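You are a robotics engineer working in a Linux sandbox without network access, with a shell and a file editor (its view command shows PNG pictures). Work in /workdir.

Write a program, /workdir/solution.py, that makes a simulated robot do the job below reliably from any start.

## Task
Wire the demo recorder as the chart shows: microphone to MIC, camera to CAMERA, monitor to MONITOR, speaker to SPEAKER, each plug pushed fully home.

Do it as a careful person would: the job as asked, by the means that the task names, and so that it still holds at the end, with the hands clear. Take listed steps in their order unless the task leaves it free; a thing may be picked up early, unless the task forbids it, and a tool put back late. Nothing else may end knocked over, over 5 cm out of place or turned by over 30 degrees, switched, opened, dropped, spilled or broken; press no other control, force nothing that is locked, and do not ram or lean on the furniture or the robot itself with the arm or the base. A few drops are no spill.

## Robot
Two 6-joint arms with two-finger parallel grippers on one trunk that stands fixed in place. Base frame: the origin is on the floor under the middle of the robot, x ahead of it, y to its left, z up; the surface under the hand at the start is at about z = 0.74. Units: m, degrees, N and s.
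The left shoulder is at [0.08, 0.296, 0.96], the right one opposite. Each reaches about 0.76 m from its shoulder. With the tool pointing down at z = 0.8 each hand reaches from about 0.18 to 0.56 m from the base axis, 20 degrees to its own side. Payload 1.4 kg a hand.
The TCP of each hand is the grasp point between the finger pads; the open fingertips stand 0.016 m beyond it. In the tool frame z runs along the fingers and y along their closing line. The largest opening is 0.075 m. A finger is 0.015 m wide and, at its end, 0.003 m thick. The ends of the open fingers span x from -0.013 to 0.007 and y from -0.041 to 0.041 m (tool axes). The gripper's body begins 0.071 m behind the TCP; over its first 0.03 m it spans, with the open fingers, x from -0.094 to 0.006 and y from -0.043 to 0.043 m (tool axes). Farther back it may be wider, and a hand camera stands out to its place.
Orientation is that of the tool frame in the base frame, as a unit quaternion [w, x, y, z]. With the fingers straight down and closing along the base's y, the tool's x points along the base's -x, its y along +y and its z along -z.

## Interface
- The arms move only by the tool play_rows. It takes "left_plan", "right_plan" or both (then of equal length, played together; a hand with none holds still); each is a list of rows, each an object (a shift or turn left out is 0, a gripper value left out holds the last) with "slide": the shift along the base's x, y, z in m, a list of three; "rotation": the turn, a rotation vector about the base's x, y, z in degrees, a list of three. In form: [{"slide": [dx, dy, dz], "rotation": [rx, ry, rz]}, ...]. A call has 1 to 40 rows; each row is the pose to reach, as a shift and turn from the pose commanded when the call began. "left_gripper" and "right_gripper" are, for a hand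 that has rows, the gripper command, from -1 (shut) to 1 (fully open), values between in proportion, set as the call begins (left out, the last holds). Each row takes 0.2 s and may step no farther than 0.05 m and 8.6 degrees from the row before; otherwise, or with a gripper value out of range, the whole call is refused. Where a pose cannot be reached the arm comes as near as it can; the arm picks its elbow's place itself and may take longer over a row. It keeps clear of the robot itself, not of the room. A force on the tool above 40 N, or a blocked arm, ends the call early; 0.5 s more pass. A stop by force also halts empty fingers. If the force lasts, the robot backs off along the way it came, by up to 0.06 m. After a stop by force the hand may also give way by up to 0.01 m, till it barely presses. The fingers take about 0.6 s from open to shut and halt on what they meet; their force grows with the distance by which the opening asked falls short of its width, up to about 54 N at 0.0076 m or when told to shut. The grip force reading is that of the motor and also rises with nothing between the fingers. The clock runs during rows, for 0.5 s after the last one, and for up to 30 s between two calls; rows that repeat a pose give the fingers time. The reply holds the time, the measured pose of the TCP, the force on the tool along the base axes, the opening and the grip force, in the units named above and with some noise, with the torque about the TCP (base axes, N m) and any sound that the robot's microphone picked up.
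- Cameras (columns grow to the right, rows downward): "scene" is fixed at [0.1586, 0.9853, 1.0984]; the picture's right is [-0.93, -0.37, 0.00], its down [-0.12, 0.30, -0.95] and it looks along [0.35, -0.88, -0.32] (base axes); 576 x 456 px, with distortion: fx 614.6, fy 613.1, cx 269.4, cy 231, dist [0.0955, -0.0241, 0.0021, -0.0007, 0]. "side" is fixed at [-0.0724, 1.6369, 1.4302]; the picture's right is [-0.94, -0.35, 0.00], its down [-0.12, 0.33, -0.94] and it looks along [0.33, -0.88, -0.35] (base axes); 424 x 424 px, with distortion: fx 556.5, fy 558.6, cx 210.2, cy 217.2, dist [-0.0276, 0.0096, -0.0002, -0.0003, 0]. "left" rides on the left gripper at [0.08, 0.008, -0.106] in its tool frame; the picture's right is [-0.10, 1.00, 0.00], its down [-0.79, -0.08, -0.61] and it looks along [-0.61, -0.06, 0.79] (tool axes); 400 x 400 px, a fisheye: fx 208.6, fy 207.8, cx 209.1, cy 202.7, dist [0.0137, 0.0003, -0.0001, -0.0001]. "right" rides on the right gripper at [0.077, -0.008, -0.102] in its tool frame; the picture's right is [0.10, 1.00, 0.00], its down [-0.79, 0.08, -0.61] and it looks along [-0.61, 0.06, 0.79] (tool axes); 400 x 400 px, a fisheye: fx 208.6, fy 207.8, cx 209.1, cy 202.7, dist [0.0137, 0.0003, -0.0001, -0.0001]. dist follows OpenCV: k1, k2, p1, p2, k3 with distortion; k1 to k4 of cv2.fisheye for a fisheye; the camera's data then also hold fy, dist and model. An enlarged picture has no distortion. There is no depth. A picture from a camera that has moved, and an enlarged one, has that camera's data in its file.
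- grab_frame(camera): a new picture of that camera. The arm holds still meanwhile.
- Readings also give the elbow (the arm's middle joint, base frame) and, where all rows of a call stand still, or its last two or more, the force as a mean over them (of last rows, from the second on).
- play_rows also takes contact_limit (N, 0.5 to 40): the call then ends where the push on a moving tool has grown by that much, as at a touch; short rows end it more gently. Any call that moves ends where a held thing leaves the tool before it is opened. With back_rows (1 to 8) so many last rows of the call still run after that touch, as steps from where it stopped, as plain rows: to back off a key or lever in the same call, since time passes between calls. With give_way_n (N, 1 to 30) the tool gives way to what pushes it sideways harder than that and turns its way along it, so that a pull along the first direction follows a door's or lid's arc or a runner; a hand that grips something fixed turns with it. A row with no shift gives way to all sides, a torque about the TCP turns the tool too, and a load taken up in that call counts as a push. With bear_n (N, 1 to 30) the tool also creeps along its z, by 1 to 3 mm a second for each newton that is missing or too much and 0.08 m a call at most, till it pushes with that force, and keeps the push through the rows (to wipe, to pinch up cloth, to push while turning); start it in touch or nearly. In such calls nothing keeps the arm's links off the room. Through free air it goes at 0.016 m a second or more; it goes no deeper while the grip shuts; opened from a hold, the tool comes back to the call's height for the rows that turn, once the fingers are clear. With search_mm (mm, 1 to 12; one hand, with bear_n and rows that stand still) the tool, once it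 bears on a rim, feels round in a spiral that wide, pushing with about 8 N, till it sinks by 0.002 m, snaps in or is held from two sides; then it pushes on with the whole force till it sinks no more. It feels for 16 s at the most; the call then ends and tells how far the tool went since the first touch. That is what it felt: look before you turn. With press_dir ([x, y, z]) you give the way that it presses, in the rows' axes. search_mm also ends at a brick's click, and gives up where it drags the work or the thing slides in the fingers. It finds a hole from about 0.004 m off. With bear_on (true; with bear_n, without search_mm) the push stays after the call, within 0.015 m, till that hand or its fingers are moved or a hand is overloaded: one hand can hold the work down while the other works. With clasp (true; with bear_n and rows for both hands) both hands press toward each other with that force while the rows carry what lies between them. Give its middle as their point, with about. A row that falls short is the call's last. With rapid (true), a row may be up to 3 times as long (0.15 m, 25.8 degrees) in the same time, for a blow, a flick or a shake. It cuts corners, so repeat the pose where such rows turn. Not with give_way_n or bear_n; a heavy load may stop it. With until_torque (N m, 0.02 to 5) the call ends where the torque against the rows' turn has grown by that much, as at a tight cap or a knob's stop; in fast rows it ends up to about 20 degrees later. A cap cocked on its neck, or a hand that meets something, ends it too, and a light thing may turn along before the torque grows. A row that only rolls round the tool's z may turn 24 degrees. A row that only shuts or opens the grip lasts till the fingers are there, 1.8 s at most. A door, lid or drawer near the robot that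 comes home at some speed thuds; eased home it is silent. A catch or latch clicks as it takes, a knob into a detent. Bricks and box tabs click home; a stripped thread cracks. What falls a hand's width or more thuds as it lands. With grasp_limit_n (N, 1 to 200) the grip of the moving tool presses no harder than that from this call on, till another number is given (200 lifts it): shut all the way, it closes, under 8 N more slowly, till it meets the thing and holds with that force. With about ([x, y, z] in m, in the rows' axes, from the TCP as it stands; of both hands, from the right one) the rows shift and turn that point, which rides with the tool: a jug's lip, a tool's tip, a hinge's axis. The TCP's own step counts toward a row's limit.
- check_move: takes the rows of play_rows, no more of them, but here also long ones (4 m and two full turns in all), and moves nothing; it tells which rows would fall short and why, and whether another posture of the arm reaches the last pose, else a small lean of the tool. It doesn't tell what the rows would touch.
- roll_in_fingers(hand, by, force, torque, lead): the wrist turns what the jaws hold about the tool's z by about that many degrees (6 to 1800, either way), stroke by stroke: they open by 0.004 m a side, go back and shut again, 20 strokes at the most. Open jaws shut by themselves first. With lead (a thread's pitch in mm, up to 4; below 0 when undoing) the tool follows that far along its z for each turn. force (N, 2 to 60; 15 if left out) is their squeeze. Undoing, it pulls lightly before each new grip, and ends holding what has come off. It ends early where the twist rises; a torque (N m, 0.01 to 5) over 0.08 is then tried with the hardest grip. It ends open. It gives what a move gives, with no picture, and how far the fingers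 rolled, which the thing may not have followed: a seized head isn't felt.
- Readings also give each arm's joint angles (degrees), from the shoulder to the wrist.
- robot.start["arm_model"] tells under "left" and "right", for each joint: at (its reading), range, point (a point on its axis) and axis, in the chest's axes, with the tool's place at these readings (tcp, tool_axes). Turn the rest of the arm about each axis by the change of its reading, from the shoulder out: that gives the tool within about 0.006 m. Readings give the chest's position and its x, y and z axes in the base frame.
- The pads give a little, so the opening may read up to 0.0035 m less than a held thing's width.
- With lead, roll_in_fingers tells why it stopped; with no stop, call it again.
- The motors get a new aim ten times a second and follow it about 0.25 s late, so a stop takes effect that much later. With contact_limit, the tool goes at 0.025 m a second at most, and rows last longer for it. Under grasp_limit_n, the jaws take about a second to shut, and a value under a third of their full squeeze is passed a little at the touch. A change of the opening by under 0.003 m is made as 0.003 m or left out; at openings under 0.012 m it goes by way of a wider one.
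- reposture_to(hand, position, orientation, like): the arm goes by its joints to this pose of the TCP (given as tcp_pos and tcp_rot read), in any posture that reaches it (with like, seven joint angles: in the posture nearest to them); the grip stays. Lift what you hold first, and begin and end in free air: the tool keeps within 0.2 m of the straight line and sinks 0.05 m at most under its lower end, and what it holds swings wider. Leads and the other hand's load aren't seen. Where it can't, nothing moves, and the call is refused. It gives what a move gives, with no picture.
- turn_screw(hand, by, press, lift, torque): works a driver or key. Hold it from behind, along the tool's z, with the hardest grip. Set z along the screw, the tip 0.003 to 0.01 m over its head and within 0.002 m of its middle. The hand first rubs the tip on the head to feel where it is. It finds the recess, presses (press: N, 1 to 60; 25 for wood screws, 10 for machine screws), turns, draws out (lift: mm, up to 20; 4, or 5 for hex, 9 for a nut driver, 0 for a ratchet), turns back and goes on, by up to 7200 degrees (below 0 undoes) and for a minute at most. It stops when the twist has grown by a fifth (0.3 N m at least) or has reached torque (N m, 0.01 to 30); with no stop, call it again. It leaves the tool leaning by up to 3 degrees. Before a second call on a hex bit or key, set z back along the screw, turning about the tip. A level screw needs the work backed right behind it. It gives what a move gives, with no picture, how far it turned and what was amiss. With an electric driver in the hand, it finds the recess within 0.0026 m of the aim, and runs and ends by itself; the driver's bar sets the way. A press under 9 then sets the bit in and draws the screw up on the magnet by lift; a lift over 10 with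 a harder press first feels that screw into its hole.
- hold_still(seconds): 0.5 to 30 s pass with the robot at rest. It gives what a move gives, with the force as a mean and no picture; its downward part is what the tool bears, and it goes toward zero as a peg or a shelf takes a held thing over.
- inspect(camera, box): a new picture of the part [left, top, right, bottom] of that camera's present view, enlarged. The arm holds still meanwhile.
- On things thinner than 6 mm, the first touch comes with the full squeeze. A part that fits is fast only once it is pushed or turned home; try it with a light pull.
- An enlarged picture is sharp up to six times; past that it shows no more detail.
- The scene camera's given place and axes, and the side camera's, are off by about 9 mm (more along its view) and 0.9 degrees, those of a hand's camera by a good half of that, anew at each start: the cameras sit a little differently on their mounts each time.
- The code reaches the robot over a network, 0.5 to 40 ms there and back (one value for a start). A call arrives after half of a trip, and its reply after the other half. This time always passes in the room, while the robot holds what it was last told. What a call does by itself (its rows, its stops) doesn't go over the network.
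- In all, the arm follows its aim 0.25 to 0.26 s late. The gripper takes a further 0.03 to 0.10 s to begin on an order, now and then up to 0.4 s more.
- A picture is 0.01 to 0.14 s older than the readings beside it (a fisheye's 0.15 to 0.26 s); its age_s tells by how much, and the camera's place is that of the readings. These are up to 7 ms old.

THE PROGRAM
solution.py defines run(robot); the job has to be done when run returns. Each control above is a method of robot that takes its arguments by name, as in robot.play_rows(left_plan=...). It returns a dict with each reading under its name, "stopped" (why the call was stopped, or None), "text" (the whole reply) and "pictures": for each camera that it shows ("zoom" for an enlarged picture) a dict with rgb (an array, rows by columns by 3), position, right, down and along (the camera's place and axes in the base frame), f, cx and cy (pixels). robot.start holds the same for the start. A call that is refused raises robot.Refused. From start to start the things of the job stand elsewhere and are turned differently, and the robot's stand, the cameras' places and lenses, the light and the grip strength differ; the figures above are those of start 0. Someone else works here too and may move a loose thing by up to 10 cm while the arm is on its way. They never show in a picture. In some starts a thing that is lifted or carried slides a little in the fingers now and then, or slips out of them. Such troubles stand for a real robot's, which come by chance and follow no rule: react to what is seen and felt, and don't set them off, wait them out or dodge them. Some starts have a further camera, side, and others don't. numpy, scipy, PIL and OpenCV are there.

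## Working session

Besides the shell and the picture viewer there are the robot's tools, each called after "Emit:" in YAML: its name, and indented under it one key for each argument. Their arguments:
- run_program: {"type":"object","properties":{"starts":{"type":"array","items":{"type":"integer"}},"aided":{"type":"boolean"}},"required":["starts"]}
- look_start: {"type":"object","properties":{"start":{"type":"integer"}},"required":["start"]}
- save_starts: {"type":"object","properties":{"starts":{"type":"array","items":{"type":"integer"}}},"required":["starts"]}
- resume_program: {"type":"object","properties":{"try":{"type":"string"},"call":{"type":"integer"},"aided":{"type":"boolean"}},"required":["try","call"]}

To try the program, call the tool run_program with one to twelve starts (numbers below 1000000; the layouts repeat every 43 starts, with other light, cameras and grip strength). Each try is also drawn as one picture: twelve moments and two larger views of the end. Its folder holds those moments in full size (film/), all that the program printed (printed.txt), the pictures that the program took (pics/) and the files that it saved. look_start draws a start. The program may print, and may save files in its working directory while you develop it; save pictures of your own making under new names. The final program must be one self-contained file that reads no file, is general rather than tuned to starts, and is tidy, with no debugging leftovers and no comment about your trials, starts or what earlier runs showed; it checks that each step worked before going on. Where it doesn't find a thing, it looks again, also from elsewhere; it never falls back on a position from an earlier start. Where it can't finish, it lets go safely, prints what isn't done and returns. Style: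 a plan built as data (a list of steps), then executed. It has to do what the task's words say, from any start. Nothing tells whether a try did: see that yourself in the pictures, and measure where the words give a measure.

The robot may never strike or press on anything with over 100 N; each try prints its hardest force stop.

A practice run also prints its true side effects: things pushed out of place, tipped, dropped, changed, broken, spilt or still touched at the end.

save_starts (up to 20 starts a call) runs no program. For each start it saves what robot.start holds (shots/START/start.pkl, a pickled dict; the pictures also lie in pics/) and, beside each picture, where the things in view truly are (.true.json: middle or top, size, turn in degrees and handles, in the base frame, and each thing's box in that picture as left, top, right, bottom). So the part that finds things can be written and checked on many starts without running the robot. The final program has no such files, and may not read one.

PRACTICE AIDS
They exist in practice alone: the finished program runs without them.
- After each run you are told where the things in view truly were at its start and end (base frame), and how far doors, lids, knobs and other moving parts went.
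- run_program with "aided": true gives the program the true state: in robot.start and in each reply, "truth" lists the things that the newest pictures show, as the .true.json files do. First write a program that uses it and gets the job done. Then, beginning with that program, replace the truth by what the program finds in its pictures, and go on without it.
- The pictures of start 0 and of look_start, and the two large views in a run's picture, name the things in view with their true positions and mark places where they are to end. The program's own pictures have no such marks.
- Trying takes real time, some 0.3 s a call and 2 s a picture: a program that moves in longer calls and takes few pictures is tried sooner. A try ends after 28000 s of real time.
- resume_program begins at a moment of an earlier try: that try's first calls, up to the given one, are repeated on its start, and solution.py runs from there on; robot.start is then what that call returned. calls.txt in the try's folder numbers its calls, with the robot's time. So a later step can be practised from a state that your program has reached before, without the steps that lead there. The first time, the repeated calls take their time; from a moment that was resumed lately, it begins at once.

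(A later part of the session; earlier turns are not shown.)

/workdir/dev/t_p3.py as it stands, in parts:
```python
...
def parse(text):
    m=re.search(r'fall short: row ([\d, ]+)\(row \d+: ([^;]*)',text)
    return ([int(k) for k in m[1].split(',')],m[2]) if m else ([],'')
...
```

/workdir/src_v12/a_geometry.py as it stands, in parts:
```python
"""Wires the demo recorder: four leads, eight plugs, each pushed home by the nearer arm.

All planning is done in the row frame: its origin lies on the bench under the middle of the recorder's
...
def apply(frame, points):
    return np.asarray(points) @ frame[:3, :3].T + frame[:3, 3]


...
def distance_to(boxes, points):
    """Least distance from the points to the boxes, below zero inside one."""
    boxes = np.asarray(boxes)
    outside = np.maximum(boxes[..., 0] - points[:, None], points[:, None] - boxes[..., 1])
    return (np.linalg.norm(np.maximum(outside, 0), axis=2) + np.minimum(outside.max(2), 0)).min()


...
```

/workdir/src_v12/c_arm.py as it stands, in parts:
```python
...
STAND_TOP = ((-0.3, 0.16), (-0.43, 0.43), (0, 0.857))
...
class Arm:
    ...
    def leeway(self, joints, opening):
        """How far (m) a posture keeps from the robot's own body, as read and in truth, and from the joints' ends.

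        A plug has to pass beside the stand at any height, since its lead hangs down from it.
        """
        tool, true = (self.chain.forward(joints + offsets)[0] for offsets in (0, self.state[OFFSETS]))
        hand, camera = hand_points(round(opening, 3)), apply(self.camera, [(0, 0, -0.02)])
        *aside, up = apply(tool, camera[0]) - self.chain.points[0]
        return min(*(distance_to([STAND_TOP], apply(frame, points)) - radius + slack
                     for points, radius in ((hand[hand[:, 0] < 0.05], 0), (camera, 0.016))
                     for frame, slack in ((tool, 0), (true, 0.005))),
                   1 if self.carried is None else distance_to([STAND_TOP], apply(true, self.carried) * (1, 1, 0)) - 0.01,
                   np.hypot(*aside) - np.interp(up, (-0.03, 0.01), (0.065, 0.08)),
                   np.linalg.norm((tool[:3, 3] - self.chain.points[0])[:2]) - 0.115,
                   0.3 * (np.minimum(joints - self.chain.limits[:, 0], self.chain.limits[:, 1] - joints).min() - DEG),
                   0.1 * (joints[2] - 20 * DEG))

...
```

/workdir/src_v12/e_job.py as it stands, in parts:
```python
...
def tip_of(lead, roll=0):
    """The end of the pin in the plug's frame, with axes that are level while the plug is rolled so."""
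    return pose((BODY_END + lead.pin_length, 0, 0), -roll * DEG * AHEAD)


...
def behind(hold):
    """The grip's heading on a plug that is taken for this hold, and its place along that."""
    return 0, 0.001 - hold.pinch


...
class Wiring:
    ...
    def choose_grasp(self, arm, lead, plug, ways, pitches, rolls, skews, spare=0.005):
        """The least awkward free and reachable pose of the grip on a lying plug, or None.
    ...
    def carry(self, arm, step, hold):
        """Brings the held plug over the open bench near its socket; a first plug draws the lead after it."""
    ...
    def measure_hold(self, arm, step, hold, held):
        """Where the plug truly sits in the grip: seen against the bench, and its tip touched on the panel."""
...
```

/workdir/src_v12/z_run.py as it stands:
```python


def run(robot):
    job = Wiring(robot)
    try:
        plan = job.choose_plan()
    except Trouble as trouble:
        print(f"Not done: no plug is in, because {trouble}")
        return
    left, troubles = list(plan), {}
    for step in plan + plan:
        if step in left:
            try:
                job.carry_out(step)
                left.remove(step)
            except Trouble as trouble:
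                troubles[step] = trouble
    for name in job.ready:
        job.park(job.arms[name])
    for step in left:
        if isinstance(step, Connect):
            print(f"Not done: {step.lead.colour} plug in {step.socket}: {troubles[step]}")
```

```bash
cd /workdir && sed -n 1,380p src/e_job.py
```

```text
# ---------------------------------------------------------------- the job

# One plug to put in: the hand, the lead, the socket, and the side (1 is left) from which the plug comes. A plug that
# can't be taken from behind as it lies is first laid down at `stage` (x, y, heading). The `first` plug of a lead may
# draw that along a `track` (x, z), so that the second plug comes to lie under it. A `neighbour` is a lead that still
# lies loose beside it, and may be in the way. A round plug may go in with the hand at any of the `rolls`.
Connect = namedtuple("Connect", "hand lead socket side stage first track neighbour rolls",
                     defaults=(False, None, None, (0, -18, 18)))
# A lead to lift from the hand's side of the devices and lay out before them, in that hand's lane.
Fetch = namedtuple("Fetch", "hand lead")
# The hanging lead travels along `track` (x, z) and is laid along a `line` (x, y, heading) that begins at the held plug;
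# the cable leaves that at `heading`.
Lane = namedtuple("Lane", "track line heading")
LANES = {"left": Lane((-0.04, 0.37), (-0.1, -0.045, -89), -112),
         "right": Lane((-0.11, 0.35), (-0.135, -0.2, -90), -90)}

TWO_HANDED_PLAN = [Connect("left", RED, "MIC", 1, (-0.135, 0.22, -50), True, (-0.12, 0.15), GREY),
                   Connect("left", RED, "microphone", 1, (-0.11, 0.24, 30)),
                   Connect("left", GREY, "CAMERA", 1, (-0.135, 0.32, -50), True, (-0.14, 0.15)),
                   Connect("left", GREY, "camera", 1, (-0.14, 0.2, 20)),
                   Connect("right", BLACK, "MONITOR", -1, (-0.135, -0.2, 50), True, (-0.12, 0.15), GREEN),
                   Connect("right", BLACK, "monitor", -1, (-0.11, -0.21, -30)),
                   Connect("right", GREEN, "SPEAKER", -1, (-0.135, -0.26, 50), True, (-0.12, 0.15)),
                   Connect("right", GREEN, "speaker", -1, (-0.115, -0.25, -30))]
# For a bench that is turned so far to the left that the right arm reaches no socket. A corner of the robot's stand then
# lies close before the microphone, and only a rolled hand sees past it.
LEFT_HANDED_PLAN = [Fetch("left", RED),
                    Connect("left", RED, "microphone", -1, (-0.095, -0.01, 45), True, rolls=(-18, -23)),
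                    Connect("left", RED, "MIC", -1, (-0.1, 0.0, -50)),
                    Fetch("left", GREY),
                    Connect("left", GREY, "camera", -1, (-0.095, -0.01, 50), True),
                    Connect("left", GREY, "CAMERA", -1, (-0.11, -0.07, -50)),
                    Fetch("right", BLACK),
                    Connect("left", BLACK, "MONITOR", -1, (-0.1, -0.07, 25), True),
                    Connect("left", BLACK, "monitor", -1, (-0.11, -0.22, -30)),
                    Connect("left", GREEN, "SPEAKER", -1, (-0.12, -0.26, 0), True, (-0.1, 0.15)),
                    Connect("left", GREEN, "speaker", -1, (-0.115, -0.27, -30))]

# Ways to hold a plug from behind, best first: the grip's pitch on it, and how far behind the middle of its body the
# fingers pinch it. A steep hand needs less room, but meets the device while the plug is still `short` of home.
Hold = namedtuple("Hold", "pitch pinch short roll", defaults=(0, 0))
HOLDS = [Hold(0, 0.007), Hold(-6, 0.007), Hold(-12, 0.007), Hold(-15, 0.009), Hold(-17, 0.011), Hold(-20, 0.013),
         Hold(-23, 0.003, 0.01), Hold(-28, -0.001, 0.017)]

# How far a plug may be from where it is thought to be: along, across and up; roll, pitch and heading.
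ON_BENCH = np.array((0.005, 0.005, 0.0005, DEG, DEG, 10 * DEG))
IN_FINGERS = (0.002, 0.0003, 0.0012, DEG, 4 * DEG, 0.7 * DEG)
IN_SOCKET = (0.004, 0.0005, 0.0005, DEG, DEG, DEG)
# The way of the upper plug while a hanging lead is laid out along x.
LAYING = ((0.25, 0, 0.3), (0.18, 0, 0.21), (0.1, 0, 0.11), (0, 0, 0.04))
# With its elbow straighter than this an arm is so soft that it has to bear on the bench to stay down.
STRETCHED = 62 * DEG
SEARCH_RADII = (0.0025, 0.003, 0.004, 0.004, 0.006, 0.009)
DROOP = np.array([0, 0, 0.0007])
AHEAD, ACROSS = np.array([1.0, 0, 0]), np.array([0, 1.0, 1])
FORCES = (4, 7, 11, 15, 18, 20, 25, 29, 31, 31, 31)
STEADY_FORCE = 20
BENDING = np.array([0.00029, 0, 0.00019])
ROCKING = np.array([(0, 0, 0), (0, 0, -3), (0, 0, -4), (0, 0, 0), (0, 0, 3), (0, 0, 0), (0, 2, -1), (0, 2.5, 0),
                    (0, 0, 0), (0, -2, -1), (0, -2.5, 0), (0, 0, 0)])


def socket_pose(name):
    return level(0, SOCKETS[name][0] / 1000, SOCKET_HEIGHT, 0)


def tip_of(lead, roll=0):
    """The end of the pin in the plug's frame, with axes that are level while the plug is rolled so."""
    return pose((BODY_END + lead.pin_length, 0, 0), -roll * DEG * AHEAD)


def held_in(hold):
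    """The pose in the grip of a plug that is held so."""
    return grip_pose(0, 0, 0, 0, -hold.pitch) @ pose(hold.pinch * AHEAD)


def behind(hold):
    """The grip's heading on a plug that is taken for this hold, and its place along that."""
    return 0, 0.001 - hold.pinch


def on_bench(grip, opening):
    """The same pose at the height where the fingertips touch the bench."""
    ends = corners((-0.0055, 0.0065), (-opening / 2, opening / 2), (0.0155,))
    return raised(grip, -apply(grip @ TOOL_IN_GRIP, ends)[:, 2].min())


def is_home(plug, snapped):
    """A plug is home if it snapped and stayed, or if its body is flush with the panel."""
    return plug is not None and -plug[0, 3] - BODY_END < (0.005 if snapped else 0.0005)


def among_devices(plug):
    """Whether a plug's cable leads straight in between the devices."""
    x, y, _ = apply(plug, (-0.1, 0, 0))
    return x > 0 and max(abs(y), abs(plug[1, 3])) < 0.28 and abs(heading_of(plug)) > 150


class Wiring:
    """The state of the job, and the skills that its steps are made of."""

    def __init__(self, robot):
        self.readings, self.obstacles = dict(robot.start), list(FIXTURES)
        self.arms = {name: Arm(robot, self.readings, name, self.obstacles) for name in ("left", "right")}
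        self.robot, self.row, self.ready, self.tipping = robot, None, set(), 1
        self.last_seen, self.plugged, self.lodged, self.lifts, self.turns = {}, set(), set(), Counter(), Counter()
        self.cramped = self.from_behind = False

    # -- getting the bearings

    @staticmethod
    def home_ground(arm):
        """The y from which an arm looks about: beyond the middle of the row, if that passes close by its shoulder."""
        return -0.28 * arm.side * (apply(inverse(arm.row), arm.chain.points[0])[0] > -0.31)

    def look_round(self, arm):
        """Lifts the hand far above all that stands on the bench and swings it across; its views on that way."""
        views = []
        for y in (0.37, 0.24, 0.11):
            facing = arm.chain.facing(np.array((0.3, arm.side * y)))
            with suppress(Trouble):
                arm.drive([np.r_[joints[0], HIGH_POSTURE, joints[5]] for joints in (arm.joints, facing)])
            views.append(View(self.robot.grab_frame(camera=arm.name)["pictures"][arm.name]))
        return views

    def find_devices(self, arm):
        """Looks at the panels from a safe distance until their lettering is recognised."""
        views = [View(picture) for picture in self.readings["pictures"].values()]
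        for attempt in range(12):
            rows = [self.row] if self.row is not None and attempt < 3 else guess_rows(views, 0.6 / (1 + attempt))
            if not rows or attempt % 4 == 3:
                views += self.look_round(arm)
                continue
            row = rows[attempt // 4 % len(rows)]
            for each in self.arms.values():
                if each.name not in self.ready:
                    each.assume(row)
                if each is not arm:
                    self.park(each)
            with suppress(Trouble):
                y = self.home_ground(arm) + arm.side * (0.13, 0.03, 0.22)[attempt % 4]
                arm.travel(arm.nearest(-0.13, y, 0.17, 0, 4))
            view = arm.look()
            for turn in (0, 6, -6, 12, -12):
                arm.assume(row @ level(0, 0, 0, turn))
                if arm.register(view, 0.08, 8):
                    row = arm.tool_read @ GRIP_IN_TOOL @ inverse(arm.grip)
                    self.row = level(*row[:2, 3], BENCH_HEIGHT, heading_of(row))
                    return
            view.frame = view.read
            views.append(view)
        raise Trouble("the devices were not found")

    def calibrate(self, arm):
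        """Teaches the arm where its camera and its fingertips truly are."""
        self.find_devices(arm)
        side, tips, sights = arm.side, False, 0
        for x, y, z, heading, pitch in ((-0.1, 0.05, 0.12, 0, 0), (-0.11, 0.2, 0.08, 0, -32), (-0.1, 0.26, 0.12, 0, 0),
                                        (-0.12, 0.3, 0.08, -40, 0), (-0.12, 0.1, 0.08, 45, 0),
                                        (-0.14, 0.22, 0.045, 0, -24), (-0.09, 0.17, 0.05, 0, 0)):
            try:
                arm.travel(arm.nearest(x, self.home_ground(arm) + side * y, z, side * heading, pitch))
            except Trouble:
                continue
            sights += arm.register(arm.look(), 0.03)
            lens, fingers = (arm.grip @ TOOL_IN_GRIP @ arm.camera)[:3, 3], arm.grip[:3, 3]
            beyond = fingers + (fingers - lens) * fingers[2] / (lens[2] - fingers[2])
            tips = tips or pitch < 0 and beyond[0] < -0.025 and arm.calibrate_fingertips()
        if sights < 3 or not tips:
            raise Trouble(f"the {arm.name} arm could not get its bearings")
        self.ready.add(arm.name)

    def choose_plan(self):
        """The plan that suits the place of the devices."""
        left, right = self.arms.values()
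        with suppress(Trouble):
            self.calibrate(left)
        if self.row is None:
            self.find_devices(left)
        right.assume(self.row)
        grip = socket_pose("MONITOR") @ inverse(held_in(HOLDS[0]) @ pose(BODY_END * AHEAD))
        return TWO_HANDED_PLAN if right.room(grip, 0) > 0.02 else LEFT_HANDED_PLAN

    # -- finding a plug

    def masked(self, arm, view, margin=0.002):
        """Mask of what the hand, the devices and the seated plugs cover in a picture."""
        boxes = [np.array(box) + (-0.003, 0.003) for box in self.obstacles]
        parts = [corners(xs, ys, zs) for xs, span, zs in boxes
                 for cuts in [np.linspace(*span, 1 + int(np.ptp(span) / 0.08 + 1))] for ys in zip(cuts, cuts[1:])]
        return arm.hidden(view, margin) | view.cover(parts)

    def look_down(self, arm, x, y, height):
        """Brings the camera over a place on the bench, as nearly as the arm can."""
        for up, back, heading, pitch in itertools.product((0, 0.04), (-0.02, 0.03, -0.07, 0.08, 0.13),
                                                          (0, 35 * np.sign(y), arm.azimuth((x, y))), (-32, -17, -2)):
            grip = level(x, y, height + up, heading) @ grip_pose(-back, 0, 0, 0, pitch)
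            if arm.suits(grip, FULL_OPENING, 0.025, 0.015):
                return arm.travel(grip, FULL_OPENING)
        raise Trouble("no view of that place")

    def survey(self, arm, lead, place, height):
        """Looks down on a place: likely poses of this lead's plugs round it."""
        try:
            self.look_down(arm, *place, height)
        except Trouble:
            return []
        view = arm.look()
        arm.register(view)
        return [guess for _, guess in spot_plugs(view, lead, self.masked(arm, view))]

    def identify(self, arm, lead, guess):
        """The exact pose of a plug that lies about there, or None if there is none."""
        view = arm.zoom(guess[:3, 3], 0.05)
        hidden, fits = self.masked(arm, view), []
        for flip in (0, 180):
            plug, agreed = fit_lying(view, lead, guess @ level(0, 0, 0, flip), ON_BENCH, hidden)
            behind = level(*plug[:2, 3], plug[2, 3] - 0.002, heading_of(plug))
            cable = plastic_on(view, lead, hidden, behind, (-0.043, -0.031), (-0.007, 0.008))
            fits.append((agreed + 0.4 * cable.max(1).mean(), agreed, plug))
        _, agreed, plug = max(fits, key=lambda one: one[0])
        return plug if agreed > 0.6 else None

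    def find_plug(self, arm, lead, side, first, usual):
        """A loose plug of the lead: the one that was last seen or, of an untouched lead, the one toward the robot."""
        spare = None
        expected = self.last_seen.get(lead, np.array((-0.25, usual[1]) if first else usual))
        elsewhere = np.array([(-0.1, 0.27), (-0.08, 0.47), (-0.1, 0.1), (0.08, 0.42), (-0.1, -0.05)]) * (1, side)
        for count, place in enumerate([self.last_seen.get(lead, usual), usual, *elsewhere]):
            guesses = self.survey(arm, lead, place, 0.1 if count < 2 else 0.14)
            for guess in sorted(guesses, key=lambda one: np.linalg.norm(one[:2, 3] - expected)):
                if np.linalg.norm(guess[:2, 3] - place) > 0.07:
                    place = guess[:2, 3]
                    guess = min(self.survey(arm, lead, place, 0.1), default=guess,
                                key=lambda one: np.linalg.norm(one[:2, 3] - place))
                plug = self.identify(arm, lead, guess)
                if plug is not None and (not first or plug[0, 3] < 0.03 or abs(heading_of(plug)) > 90):
                    self.last_seen[lead] = plug[:2, 3]
                    return plug
                spare = spare if plug is None else plug
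        if spare is None:
            raise Trouble(f"no loose {lead.colour} plug was found")
        return spare

    def in_the_way(self, arm, step, plug):
        """Whether the neighbouring lead lies where the fingers will close on this plug, or where it is to be laid."""
        view = arm.look()
        hidden, half = self.masked(arm, view), step.lead.body[0] / 2 + 0.011
        near = [plastic_on(view, step.neighbour, hidden, level(*plug[:3, 3], heading_of(plug)), xs, (-width, width))
                for xs, width in (((-0.02, BODY_END - 0.002), half), ((-0.055, -0.02), 0.01))]
        return (sum((patch > 0.6).sum() for patch in near) > 25
                or any(score > 0.6 and abs(other[1, 3]) < abs(step.stage[1]) + 0.06
                       for score, other in spot_plugs(view, step.neighbour, hidden)))

    def crossed(self, arm, step):
        """Whether the two leads touch, while the neighbour's near plug is free to be lifted."""
        self.look_down(arm, 0.055, 0.41 * arm.side, 0.22)
        arm.locate()
        patch = level(0, 0.42 * arm.side, 0.003, 0), (-0.16, 0.3), (-0.16, 0.16)
        views = [arm.zoom((x, 0.42 * arm.side, 0), 0.14) for x in (-0.03, 0.19)]
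        own, other = (np.max([plastic_on(view, lead, self.masked(arm, view), *patch) for view in views], axis=0) > 0.6
                      for lead in (step.lead, step.neighbour))
        other = streaks(other)
        apart = cv2.distanceTransform(np.uint8(~other), cv2.DIST_L2, 3)
        contacts = np.argwhere(streaks(own & (apart > 2.5)) & (apart < 8))
        return len(contacts) > 20 and np.linalg.norm(contacts - np.argwhere(other)[0], axis=1).min() > 50

    # -- taking and laying down

    def choose_grasp(self, arm, lead, plug, ways, pitches, rolls, skews, spare=0.005):
        """The least awkward free and reachable pose of the grip on a lying plug, or None.

        A way to take it is the grip's heading on the plug and its place along that.
        """
        arm.narrow(self.span(lead))
        options, stubborn = itertools.product(ways, pitches, rolls, skews), 14 if lead.body[0] > 0.02 else 45

        def awkwardness(option):
            (flip, along), _, roll, skew = option
            return 15 * (flip and abs(along) > 0.008) + 2.5 * abs(roll) + abs(skew) + 2.5 * max(0, abs(skew) - stubborn)

        for (flip, along), pitch, roll, skew in sorted(options, key=awkwardness):
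            x, y, _ = apply(plug, (along, 0, 0))
            grip = on_bench(grip_pose(x, y, 0, heading_of(plug) + flip + skew, pitch, roll), self.span(lead))
            if all(arm.suits(raised(grip, height), self.span(lead), 0.004, spare) for height in (0, 0.04, 0.07)):
                return grip
        return None

    def any_grasp(self, arm, lead, plug):
        """A pose of the grip in which a plug can at least be moved, from its front if that can be done."""
        grip = self.choose_grasp(arm, lead, plug, ((180, 0), behind(HOLDS[0]), (180, 0.01), (180, -0.011)),
                                 (-24, -32, -12, 0, 10, 17, -45), (0, 12, -12, 20, -20),
                                 (0, 7, -7, 14, -14, 21, -21, 32, -32, 38, -38, 45, -45))
        if grip is None:
            raise Trouble(f"the {lead.colour} plug is out of reach")
        return raised(grip, 0.0065 * self.cramped)

    @staticmethod
    def span(lead):
        return lead.body[0] + 0.016

    @staticmethod
    def holds(arm, lead):
        return abs(arm.opening + 0.0014 - lead.body[0]) < 0.0016

    def take(self, arm, lead, plug, grip):
        """Picks a plug up from the bench."""
        skew, hovering, self.cramped = abs(plug[:2, 0] @ grip[:2, 1]), self.cramped, False
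        arm.travel(raised(grip, 0.03), opening=self.span(lead) + 0.03 * max(0, skew - 0.36))
        for _ in range(2):
            if np.linalg.norm(gap(raised(grip, 0.03), arm.grip)[:3]) > 0.005:
                arm.go(raised(grip, 0.03))
        arm.locate()
        view = arm.zoom(plug[:3, 3], 0.04)
        seen, agreed = fit_lying(view, lead, plug, 0.4 * ON_BENCH, arm.hidden(view, 0.001), (8, 16, 24))
        if agreed < 0.35:
            raise Trouble("the plug is no longer there")
        if agreed > 0.6:
            (pitch, roll), heading = np.arcsin(seen[2, :2]) / DEG, heading_of(plug)
            roll *= 0.65 * (lead.body[0] != lead.body[1] and 12 < abs(roll) < 50)
            grip = (resting(lead, *seen[:2, 3], heading, pitch * (pitch < -5), roll)
                    @ inverse(resting(lead, *plug[:2, 3], heading)) @ grip)
            if roll:
                grip = max(grip, on_bench(grip, arm.opening), key=lambda one: one[2, 3])
        arm.go(raised(grip, 0.012), raised(grip, -0.002), stride=0.01, touching=True)
        if arm.joints[2] < STRETCHED and not hovering:
            arm.follow([arm.aim - arm.sag + arm.strain(grip[:3, 3], (0, 0, -3))])
        if gap(arm.grip, grip)[2] > 0.003:
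            raise Cramped("something lies under the fingers")
        arm.set_opening(0)
        if arm.opening > lead.body[0] + 0.0015 + 0.03 * skew * (skew > 0.4):
            raise Cramped("the fingers closed on more than the plug")
        self.from_behind = plug[:2, 0] @ grip[:2, 0] > 0
        ends = np.outer((RELIEF_END - 0.008, 0, BODY_END + lead.pin_length), unit(np.r_[grip[:2, 0], 0]))
        arm.carried = apply(GRIP_IN_TOOL @ inverse(grip), plug[:3, 3] + (ends if self.from_behind else -ends))
        arm.go(raised(grip, 0.035))
        if arm.opening < lead.body[1] - 0.003:
            raise Trouble("the fingers did not get the plug")

    def tip_over(self, arm, lead, grip):
        """Rolls a flat plug that stands between the open fingers onto a broad face, each time to the other side."""
        self.tipping, touch = -self.tipping, (arm.opening - lead.body[1]) / 2
        arc = ((0, 0.013), (touch, 0.014), (touch + 0.011, 0.018), (touch + 0.024, 0.019))
        for way in (self.tipping, -self.tipping):
            path = arm.route([pose(way * aside * grip[:3, 1]) @ raised(grip, up) for aside, up in arc], 0.004, 0.003)
            if path is not None:
                return arm.drive(path)

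    def lay_down(self, arm, lead):
        """Lowers the hand to the bench where it is, lets go, sees that the plug lies flat, and rises."""
        grip, upright = on_bench(arm.grip, self.span(lead)), 0.009 < arm.opening < lead.body[0] - 0.006
        arm.go(raised(grip, 0.012), raised(grip, 0.001), stride=0.015, touching=True)
        arm.set_opening(self.span(lead) + 0.008)
        self.last_seen[lead] = grip[:2, 3]
        if upright:
            self.tip_over(arm, lead, grip)
        arm.rise(0.06)

    def lay_at(self, arm, lead, ways):
        """Carries the held plug along the first of these ways (lists of poses) that is free, and lays it down."""
        for *vias, end in ways:
            end = on_bench(end, self.span(lead))
            if all(arm.suits(raised(end, height), self.span(lead) + 0.008, spare=0.007) for height in (0, 0.03)):
                path = arm.route(vias + [raised(end, 0.03)])
                if path is not None:
                    arm.drive(path)
                    return self.lay_down(arm, lead)
        raise Trouble("there is no room to lay the plug down")

    def turn_round(self, arm, step, plug):
        """Lays a plug where and so that it can be taken from behind; each time further round, as it springs back."""
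        grip = self.any_grasp(arm, step.lead, plug)
        heading, pitch, roll = arm.numbers(grip)[3:]
        side, (*stop, wanted) = step.side, step.stage
        via = (-0.14, side * max(side * plug[1, 3], side * stop[1] + 0.1))
        if not step.first or abs(heading_of(plug)) < 135:
            via = stop
        ahead = arm.azimuth(stop)
```

```bash
cd /workdir && sed -n 380,761p src/e_job.py
```

```text
        ahead = arm.azimuth(stop)
        self.take(arm, step.lead, plug, grip)
        wanted = ahead + wrap(wanted - ahead) * 0.8 ** self.turns[step] + 180 * (not self.from_behind)
        self.turns[step] += 1
        self.lay_at(arm, step.lead, ([arm.nearest(*via, 0.05, (heading + end) / 2, min(pitch, -20), arm.opening),
                                      grip_pose(*stop, 0, end, pitch, roll)]
                                     for end in np.linspace(ahead + wrap(wanted - ahead), ahead, 26)))

    def lay_out(self, arm, lead, places, heading):
        """Hangs the held lead at these places, its cable leaving the plug at about this heading, and lays it down."""
        way, heading, skipped = [arm.grip], heading + 180 * self.from_behind, 0
        offset = grip_pose(0.04 if self.from_behind else -0.04, 0, 0, 0, -24)
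        options = sorted(itertools.product(range(0, 61, 12), (1, 0.85, 0.7, 0.5, 0)),
                         key=lambda option: option[0] - 60 * option[1])
        for place in places:
            ahead = arm.azimuth(place)
            frames = [grip_pose(*place, ahead, lean) @ level(0, 0, 0, share * wrap(heading - ahead))
                      for lean, share in options] + [pose(place, (way[-1] @ inverse(offset))[:3, :3])]
            found = list(itertools.islice((one for one in frames @ offset if arm.suits(one, lead.body[0], 0.014, 0.012)
                                           and arm.route([*way[1:], one], 0.016)), 1))
            way, skipped = way + found, 0 if found else skipped + 1
            if skipped > 2:
                break
        if skipped:
            raise Trouble("there is no way to lay the lead out")
        arm.go(*way[1:], stride=0.016)
        self.lay_down(arm, lead)

    def lay_in_lane(self, arm, lead):
        """Lifts the held lead clear of the bench, carries it past the robot's stand, and lays it in the hand's lane."""
        (x, y), ((ahead, height), (*end, along), heading) = arm.grip[:2, 3], LANES[arm.name]
        laying = apply(level(*end, 0, along), LAYING)
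        if arm.clearance(arm.grip, arm.opening) < 0.02:
            arm.travel(arm.nearest(x, y, 0.12, *arm.numbers(arm.grip)[3:5], arm.opening, 0.014))
        lift = [(x + 0.05, y, 0.14), (ahead + 0.07, y, 0.23), (ahead + 0.08, y, height), (ahead, y, height),
                (ahead, (y + laying[0, 1]) / 2, height)]
        self.lay_out(arm, lead, [*lift, *laying], heading)

    def lay_aside(self, arm, lead, clear_of):
        """Lifts a whole lead off the bench by its near plug, and lays it out straight, away from a place."""
        self.lifts[lead] += 1
        plug = self.find_plug(arm, lead, arm.side, True, (-0.06, clear_of[1]))
        x, y = plug[:2, 3]
        rise = arm.side * max(arm.side * y, 0.35)
        lift = [(x + 0.05, (y + rise) / 2, 0.15)]
        if among_devices(plug):
            lift = [(-0.1, y, 0.1), (-0.09, y, 0.33), (-0.05, rise, 0.33)]
        lane = pose((-0.1, arm.side * (0.5 if abs(clear_of[1]) < 0.44 else 0.36), 0))
        self.take(arm, lead, plug, self.any_grasp(arm, lead, plug))
        self.lay_out(arm, lead, [*lift, (0.06, rise, 0.31), *apply(lane, LAYING)], 0)

    # -- putting a plug in

    def choose_hold(self, arm, step, depth):
        """The best hold in which the arm has room to push the plug on from where its tip is so deep in the socket."""
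        lead, socket = step.lead, socket_pose(step.socket)
        arm.narrow(self.span(lead))
        rolls = step.rolls if lead.body[0] == lead.body[1] else (0,)
        holds = [hold._replace(roll=roll) for hold in HOLDS for roll in rolls
                 if hold.short <= 0.6 * max(0, lead.pin_length - max(depth, 0))]
        for spare, hold in itertools.product((0.013, 0.011, 0.009, 0.006, 0.003, -0.004), holds):
            grips = (socket @ pose(end * AHEAD) @ inverse(held_in(hold) @ tip_of(lead, hold.roll))
                     for end in (depth, lead.pin_length - hold.short))
            if all(arm.suits(grip, self.span(lead), -0.004, spare) for grip in grips):
                return hold
        raise Trouble("the arm has no room before the socket")

    def carry(self, arm, step, hold):
        """Brings the held plug over the open bench near its socket; a first plug draws the lead after it."""
        start, end, side = arm.grip[1, 3], socket_pose(step.socket)[1, 3], step.side
        if self.home_ground(arm):
            end = min(end, 0.08)
        front = arm.nearest(-0.1, end + 0.025 * side, 0.06, 0, -30 + 0.6 * hold.pitch, arm.opening)
        if step.track is None or side * (start - end) < 0.08:
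            return arm.travel(front)
        x, z = step.track
        way = [(x, y, z, side * max(-95, side * arm.azimuth((x, y)) - 100), -10 + hold.pitch)
               for y in (start - 0.03 * side, end)] + [(max(x, -0.085), end, min(z, 0.1), -30 * side, -15 + hold.pitch)]
        arm.go(*(arm.nearest(*stop, arm.opening) for stop in way), front)

    def see_hold(self, arm, lead, hold, held, view, grip, spread):
        """The plug's pose in the grip, from a picture of it in the fingers."""
        hidden, best = arm.hidden(view, 0.0005), (held, 0)
        for pitch in (0, 10, -10, 20, -20):
            plug, agreed = fit_plug(view, lead, grip @ pose(turn=(0, pitch * DEG, 0)) @ held, spread, hidden,
                                    (0.003, 0.002, 0.001, 0.001))
            if agreed > best[1] + 0.15:
                best = inverse(grip) @ plug, agreed
            if best[1] > 0.8:
                break
        held, agreed = best
        *_, high, roll, rise, turn = gap(np.eye(4), inverse(held_in(hold)) @ held) / (1, 1, 1, DEG, DEG, DEG)
        square = np.hypot(roll, turn) < 9 and -(15 if agreed > 0.8 else 9) < rise < 9 and abs(high) < 0.005
        if agreed < 0.5 or not square:
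            raise Trouble("the plug has slid in the fingers")
        return held

    def feel(self, arm, tip):
        """The true pose of the plug's tip while the arm bends under its push."""
        for least, search in itertools.product((4, 3), (0.015, 0.03, 0.009)):
            grip = arm.grip_under_load(least, search)
            if grip is not None:
                return grip @ tip
        raise Trouble("the panel is out of sight")

    def push(self, arm, tip, seen, places, forces):
        """Leads the plug's tip, level, from where it was seen through these places, pushing with these forces."""
        bend, path = arm.grip @ tip @ inverse(seen), [arm.joints]
        strains = [arm.strain((arm.grip @ tip)[:3, 3], force) for force in forces]
        for place in places:
            path.append(arm.joints_for(bend @ pose(place) @ inverse(tip), path[-1])[0])
        try:
            arm.follow(np.add(arm.led(path[1:]), strains))
        except Trouble as stop:
            raise Missed(stop) from None

    def stand_off(self, arm, tip, place):
        """Brings the plug's tip to a place: level if the arm has room for that, else nose down or farther on."""
        options = [(grip_pose(x, *place[1:], 0, pitch) @ inverse(tip), spare) for pitch in (0, -6, -12, -20, -30)
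                   for x, spare in ((place[0], 0.014), (max(place[0], -0.017), 0.003))]
        goal = next((grip for grip, spare in options if arm.suits(grip, arm.opening, 0.004, spare)), options[0][0])
        path = abs(gap(goal, arm.grip)[1]) < 0.07 and arm.route([goal], 0.008)
        if path:
            arm.drive(path)
        else:
            arm.travel(goal)

    def touch(self, arm, lead, tip, place):
        """Brings the plug's tip straight up to a place on the panel and sets it on lightly; its pose there."""
        for distance in (0.026, 0.016, 0.006):
            self.stand_off(arm, tip, place - distance * AHEAD)
            if distance < 0.02:
                arm.locate(0.007)
        if not self.holds(arm, lead):
            raise Trouble("the plug has slipped out")
        self.push(arm, tip, arm.grip @ tip, place + np.outer(np.arange(-3, 4) * 0.001, AHEAD),
                  np.outer((0, 0, 0, 0, 1, 2.5, FORCES[0]), AHEAD))
        return self.feel(arm, tip)

    def measure_hold(self, arm, step, hold, held):
        """Where the plug truly sits in the grip: seen against the bench, and its tip touched on the panel."""
        lead, above = step.lead, socket_pose(step.socket)[:3, 3] + (0, 0, 0.01)
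        if not self.holds(arm, lead):
            raise Trouble("the plug has slipped out")
        view, grip = arm.zoom(apply(arm.grip @ held, (0.004, 0, 0)), 0.032), arm.grip
        held = self.see_hold(arm, lead, hold, held, view, grip, IN_FINGERS)
        before = socket_pose(step.socket) @ pose(-0.006 * AHEAD) @ inverse(tip_of(lead, hold.roll))
        planned, room = (arm.room(before @ inverse(one), arm.opening) for one in (held_in(hold), held))
        if room < min(0.009, planned - 0.003):
            raise Trouble("the plug has slid in the fingers")
        for _ in range(3):
            seen = self.touch(arm, lead, held @ tip_of(lead, hold.roll), above)[:3, 3]
            arm.relax()
            clear = 0.005 < seen[2] - SOCKET_HEIGHT < 0.02
            if clear:
                held = self.see_hold(arm, lead, hold, held @ pose(-seen[0] * AHEAD), view, grip,
                                     (0.0003, *IN_FINGERS[1:]))
            if clear and seen[0] < 0.0045:
                return held
            above = above + (0, 0, 0.8 * (SOCKET_HEIGHT + 0.01 - seen[2]))
        raise Missed("the plug's tip did not meet the panel")

    def enter(self, arm, lead, tip, centre, radii):
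        """Feels for the socket with the plug's tip, in spirals of these radii, until that sinks in; its pose then."""
        share, aim = np.linspace(0, 1, 36), centre
        spiral = np.sin(np.pi * share)[:, None] * np.c_[0 * share, np.cos(24 * share), np.sin(24 * share)]
        for radius in radii:
            seen = self.touch(arm, lead, tip, aim)
            miss = (seen[:3, 3] - centre) * ACROSS
            if seen[0, 3] < lead.entry and np.linalg.norm(miss) < radius:
                with suppress(Missed):
                    self.push(arm, tip, seen, centre + radius * spiral, np.outer([2.5] * 35 + [FORCES[0]], AHEAD))
                seen = self.feel(arm, tip)
            if seen[0, 3] > lead.entry and np.linalg.norm((seen[:3, 3] - centre) * ACROSS) < 0.006:
                return seen
            aim = aim - 0.7 * miss
            arm.relax()
        raise Missed("the plug did not find the socket")

    def press_home(self, arm, step, hold, tip, seen):
        """Feeds the plug in with no more force than it takes, rocking it where it sticks, till it snaps home.

        The snap can come a little before the end, so the push goes on till the plug sinks no more.
        """
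        centre = socket_pose(step.socket)[:3, 3] + DROOP
        level_now, held_force, stride = 0, FORCES[0], 0.003
        deepest = step.lead.pin_length + (-hold.short - 0.004 if hold.short else 0.005)
        for _ in range(40):
            force, depth, snapped = FORCES[level_now], seen[0, 3], arm.heard_snap
            if snapped:
                forces = np.outer([np.clip(force, 15, STEADY_FORCE)] * 2, AHEAD)
            elif force > STEADY_FORCE:
                aside = (0, 0, 2 * (level_now % 3 - 1) * (force == FORCES[-1]))
                forces = np.outer((18, force, force, force, 16), AHEAD) + aside
            else:
                forces = force * AHEAD + (ROCKING if force > 12 else ROCKING[:1])
            places = centre + (depth + stride) * AHEAD + np.outer(forces[:, 0] - held_force, BENDING)
            held_force = 0
            with suppress(Missed):
                self.push(arm, tip, seen, places, forces)
                held_force = forces[-1, 0]
            seen = self.feel(arm, tip)
            sunk = seen[0, 3] - depth
            stride = 0.002 if arm.heard_snap else np.clip(1.3 * sunk, 0.002, 0.006)
            level_now += sunk < 0.0012 and not arm.heard_snap
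            if seen[0, 3] > 0.003:
                self.lodged.add(step)
            elif force > 12 and step not in self.lodged:
                arm.relax()
                raise Missed("the plug stood on the socket's rim")
            if snapped and sunk < 0.0006 or level_now == len(FORCES) or seen[0, 3] > deepest:
                break
        arm.relax()

    def insert(self, arm, step, hold, held):
        """Carries the held plug to its socket, finds that with its tip, and pushes the plug in.

        After a miss it feels about more widely; after the second one it measures the hold anew.
        """
        centre, arm.heard_snap = socket_pose(step.socket)[:3, 3] + DROOP, False
        measured = False
        for attempt in range(4):
            try:
                if not measured:
                    self.carry(arm, step, hold)
                    held = self.measure_hold(arm, step, hold, held)
                measured, tip = not measured, held @ tip_of(step.lead, hold.roll)
                seen = self.enter(arm, step.lead, tip, centre, SEARCH_RADII[2 * (attempt > 0):])
                return self.press_home(arm, step, hold, tip, seen)
            except Missed:
                tip = held @ tip_of(step.lead, hold.roll)
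                self.stand_off(arm, tip, (arm.grip @ tip)[:3, 3] - 0.025 * AHEAD)
        raise Trouble("the plug did not find the socket")

    def let_go(self, arm, step):
        """Leaves the plug in its socket; True if it is home."""
        arm.set_opening(self.span(step.lead))
        x, y, z, heading, pitch, _ = arm.numbers(arm.grip)
        arm.go(arm.nearest(x - 0.02, y, z + 0.05, heading, pitch, arm.opening))
        return is_home(self.seen_in_socket(arm, step), arm.heard_snap)

    def seen_in_socket(self, arm, step):
        """The pose of the plug that sticks in the step's socket, or None."""
        lead, home, fits = step.lead, socket_pose(step.socket) @ pose((-BODY_END, 0, 0)), [(None, 0)]
        for x, aside, z, pitch in ((-0.075, 0, 0.095, -18), (-0.06, -0.015, 0.11, -28), (-0.04, 0.015, 0.12, -32)):
            try:
                arm.travel(arm.nearest(x, home[1, 3] + aside, z, 0, pitch), FULL_OPENING)
            except Trouble:
                continue
            if not arm.locate(0.007):
                continue
            view = arm.zoom(apply(home, (-0.01, 0, 0)), 0.045)
            for out in np.arange(0, lead.pin_length, 0.006):
                fits.append(fit_plug(view, lead, home @ pose(-out * AHEAD), IN_SOCKET, arm.hidden(view, 0.001)))
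            if max(agreed for _, agreed in fits) > 0.8:
                break
        plug, agreed = max(fits, key=lambda result: result[1])
        return plug if agreed > 0.55 else None

    def push_again(self, arm, step, plug):
        """Takes a plug that sticks in its socket and pushes it home."""
        hold = self.choose_hold(arm, step, (plug @ tip_of(step.lead))[0, 3])
        grip = pose(plug[:3, 3], hold.roll * DEG * AHEAD) @ inverse(held_in(hold))
        tip = held_in(hold) @ tip_of(step.lead, hold.roll)
        arm.travel(raised(grip, 0.03), self.span(step.lead))
        for height in (0.008, 0):
            arm.locate()
            arm.go(raised(grip, height), stride=0.008)
        arm.set_opening(0)
        if not self.holds(arm, step.lead):
            raise Trouble("the fingers did not get the plug")
        arm.heard_snap = False
        self.press_home(arm, step, hold, tip, self.feel(arm, tip))

    # -- the steps of the plan

    def put_down(self, arm, lead):
        """Lays the held plug on the bench, where the arm has room to take it again."""
        x, y, _, heading = arm.numbers(arm.grip)[:4]
        if self.home_ground(arm) and y > 0.02:
            if lead in self.plugged:
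                y = 0
            else:
                with suppress(Trouble):
                    return self.lay_in_lane(arm, lead)
        self.lay_at(arm, lead, ([grip_pose(np.clip(x, -0.14, limit), y, 0, heading, pitch)]
                                for pitch in (0, -12, -24, -32)
                                for limit in (-0.1 if abs(y) < 0.33 else x, -0.085, -0.07)))

    def recover(self, arm, step):
        """After a mishap: lays down what the hand holds, or leaves it in its socket, and lifts the hand."""
        with suppress(Trouble):
            arm.relax()
        if arm.holding and step not in self.lodged and not self.cramped:
            with suppress(Trouble):
                self.put_down(arm, step.lead)
        if arm.holding:
            self.last_seen[step.lead] = arm.grip[:2, 3]
        arm.set_opening(max(arm.opening, self.span(step.lead)))
        arm.rise(max(0.005, 0.07 - arm.grip[2, 3]))

    def fetch(self, arm, step):
        """One try at fetching a lead; True once it is seen to lie in its lane."""
        if step.lead in self.plugged:
            return True
        plug = self.find_plug(arm, step.lead, arm.side, True, (-0.06, 0.36 * arm.side))
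        if plug[0, 3] < 0 and abs(plug[1, 3] - LANES[arm.name].line[1]) < 0.1:
            return True
        self.take(arm, step.lead, plug, self.any_grasp(arm, step.lead, plug))
        self.lay_in_lane(arm, step.lead)
        return False

    def connect(self, arm, step):
        """One try at putting a plug in; True once it is seen to be home."""
        plug = self.seen_in_socket(arm, step) if step in self.lodged else None
        if plug is not None:
            if is_home(plug, False):
                return True
            self.push_again(arm, step, plug)
            return self.let_go(arm, step)
        self.lodged.discard(step)
        usual = (-0.06, 0.39 * step.side) if step.first else step.stage[:2]
        plug = self.find_plug(arm, step.lead, step.side, step.first, usual)
        if step.first and among_devices(plug) and self.lifts[step.lead] < 5:
            self.lay_aside(arm, step.lead, plug[:2, 3])
            return False
        if step.neighbour and self.lifts[step.neighbour] < 3:
            if self.in_the_way(arm, step, plug) or self.crossed(arm, step):
                self.lay_aside(arm, step.neighbour, plug[:2, 3])
                return False
            self.lifts[step.neighbour] = 3
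        hold = self.choose_hold(arm, step, -0.006)
        pitches = (hold.pitch, hold.pitch - 3) if hold.pitch else (0, 5, -3)
        grip = self.choose_grasp(arm, step.lead, plug, [behind(hold)], pitches, [0], (0, 7, -7, 14, -14, 21, -21), 0.014)
        if grip is None or plug[2, 2] < 0.5 or self.cramped or step.first and abs(heading_of(plug)) > 145:
            self.turn_round(arm, step, plug)
            return False
        pinched = inverse(grip) @ level(*grip[:2, 3], step.lead.body[1] / 2, heading_of(grip))
        held = pinched @ pose(hold.pinch * AHEAD)
        self.take(arm, step.lead, plug, grip)
        if not self.holds(arm, step.lead):
            raise Trouble("the plug has turned in the fingers")
        self.insert(arm, step, hold, held)
        return self.let_go(arm, step)

    def carry_out(self, step):
        """Carries out one step of the plan, beginning it anew after a mishap."""
        arm, trouble, plugging = self.arms[step.hand], Trouble("it did not get there"), isinstance(step, Connect)
        if plugging and not step.first and step.lead not in self.plugged:
            raise Trouble("the lead's other plug is not in")
        if arm.name not in self.ready:
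            self.calibrate(arm)
        for other in self.arms.values():
            if other is not arm:
                self.park(other)
        self.cramped = False
        for _ in range(10):
            try:
                if (self.connect if plugging else self.fetch)(arm, step):
                    break
            except Trouble as mishap:
                trouble, self.cramped = mishap, isinstance(mishap, Cramped)
                with suppress(Trouble):
                    self.recover(arm, step)
        else:
            raise trouble
        if plugging:
            y = socket_pose(step.socket)[1, 3]
            self.obstacles.append(((-0.05, 0), (y - 0.011, y + 0.011), (0.03, 0.048)))
            self.last_seen.pop(step.lead, None)
            self.plugged.add(step.lead)

    def park(self, arm):
        """Swings an arm to its side, high over the bench and clear of the devices."""
        if arm.side * arm.tool_read[1, 3] > 0.38 and arm.tool_read[2, 3] > BENCH_HEIGHT + 0.17:
            if arm.clearance(arm.grip, arm.opening) > 0.02:
                return
        for x, y, z in ((0.28, 0.45, 0.95), (0.06, 0.57, 0.95), (0.2, 0.42, 0.97)):
            grip = inverse(arm.row) @ grip_pose(x, arm.side * y, z, 20 * arm.side, -32)
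            if arm.suits(grip, FULL_OPENING, 0.03):
                with suppress(Trouble):
                    return arm.travel(grip, FULL_OPENING)
```

```bash
cd /workdir && cat > /tmp/e.py <<'EOF'
import re
def sub(path, old, new):
    s = open(path).read()
    assert s.count(old) == 1, (path, old, s.count(old))
    open(path, 'w').write(s.replace(old, new))
sub('src/a_geometry.py', '''"""Wires the demo recorder: four leads, eight plugs, each pushed home by the nearer arm.
''', '''"""Wires the demo recorder: four leads, eight plugs, each pushed home and then looked at.
''')
sub('src/c_arm.py', '''        *aside, up = apply(tool, camera[0]) - self.chain.points[0]
''', '''        *aside, up = apply(tool, camera[0]) - self.chain.points[0]
        hanging = None if self.carried is None else apply(true, self.carried) * (1, 1, 0)
''')
sub('src/c_arm.py', '''                   1 if self.carried is None else distance_to([STAND_TOP], apply(true, self.carried) * (1, 1, 0)) - 0.01,
''', '''                   1 if hanging is None else distance_to([STAND_TOP], hanging) - 0.01,
''')
sub('src/e_job.py', '''        pitches = (hold.pitch, hold.pitch - 3) if hold.pitch else (0, 5, -3)
        grip = self.choose_grasp(arm, step.lead, plug, [behind(hold)], pitches, [0], (0, 7, -7, 14, -14, 21, -21), 0.014)
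''', '''        pitches, skews = (hold.pitch, hold.pitch - 3) if hold.pitch else (0, 5, -3), (0, 7, -7, 14, -14, 21, -21)
        grip = self.choose_grasp(arm, step.lead, plug, [behind(hold)], pitches, [0], skews, 0.014)
''')
sub('src/e_job.py', '''        measured = False
        for attempt in range(4):
            try:
                if not measured:
                    self.carry(arm, step, hold)
                    held = self.measure_hold(arm, step, hold, held)
                measured, tip = not measured, held @ tip_of(step.lead, hold.roll)
''', '''        tries_left = 0
        for attempt in range(4):
            try:
                if not tries_left:
                    self.carry(arm, step, hold)
                    held, tries_left = self.measure_hold(arm, step, hold, held), 2
                tries_left -= 1
                tip = held @ tip_of(step.lead, hold.roll)
''')
EOF
python3 /tmp/e.py && tools/build.sh src/z_run.py && awk 'length>120{print FILENAME": "FNR}' solution.py; python3 - <<'EOF'
import ast,re,collections
src=open('/workdir/solution.py').read()
t=ast.parse(src)
names=collections.Counter(re.findall(r'[A-Za-z_][A-Za-z_0-9]*',src))
defs=set()
for n in ast.walk(t):
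    if isinstance(n,(ast.FunctionDef,ast.ClassDef)): defs.add(n.name)
for n in t.body:
    if isinstance(n,ast.Assign):
        for x in ast.walk(n):
            if isinstance(x,ast.Name) and isinstance(x.ctx,ast.Store): defs.add(x.id)
    if isinstance(n,(ast.Import,ast.ImportFrom)):
        for a in n.names: defs.add(a.asname or a.name)
print('used once:',[d for d in defs if names[d]<2])
# unused locals
for n in ast.walk(t):
    if isinstance(n,ast.FunctionDef):
        st={x.id for x in ast.walk(n) if isinstance(x,ast.Name) and isinstance(x.ctx,ast.Store)}
        ld={x.id for x in ast.walk(n) if isinstance(x,ast.Name) and isinstance(x.ctx,ast.Load)}
        args={a.arg for a in n.args.args}
        u=(st|args)-ld-{'_','self'}
        if u: print(n.name,u)
print([l for l in src.splitlines() if re.search(r'print\(|open\(|pickle|truth|start \d|run \d',l)])
EOF
wc solution.py
```

```text
used once: []
fit {'turn'}
['        """How far (m) a posture keeps from the robot\'s own body, as read and in truth, and from the joints\' ends.', '        print(f"Not done: no plug is in, because {trouble}")', '            print(f"Not done: {step.lead.colour} plug in {step.socket}: {troubles[step]}")']
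 1816 11965 96416 solution.py
```

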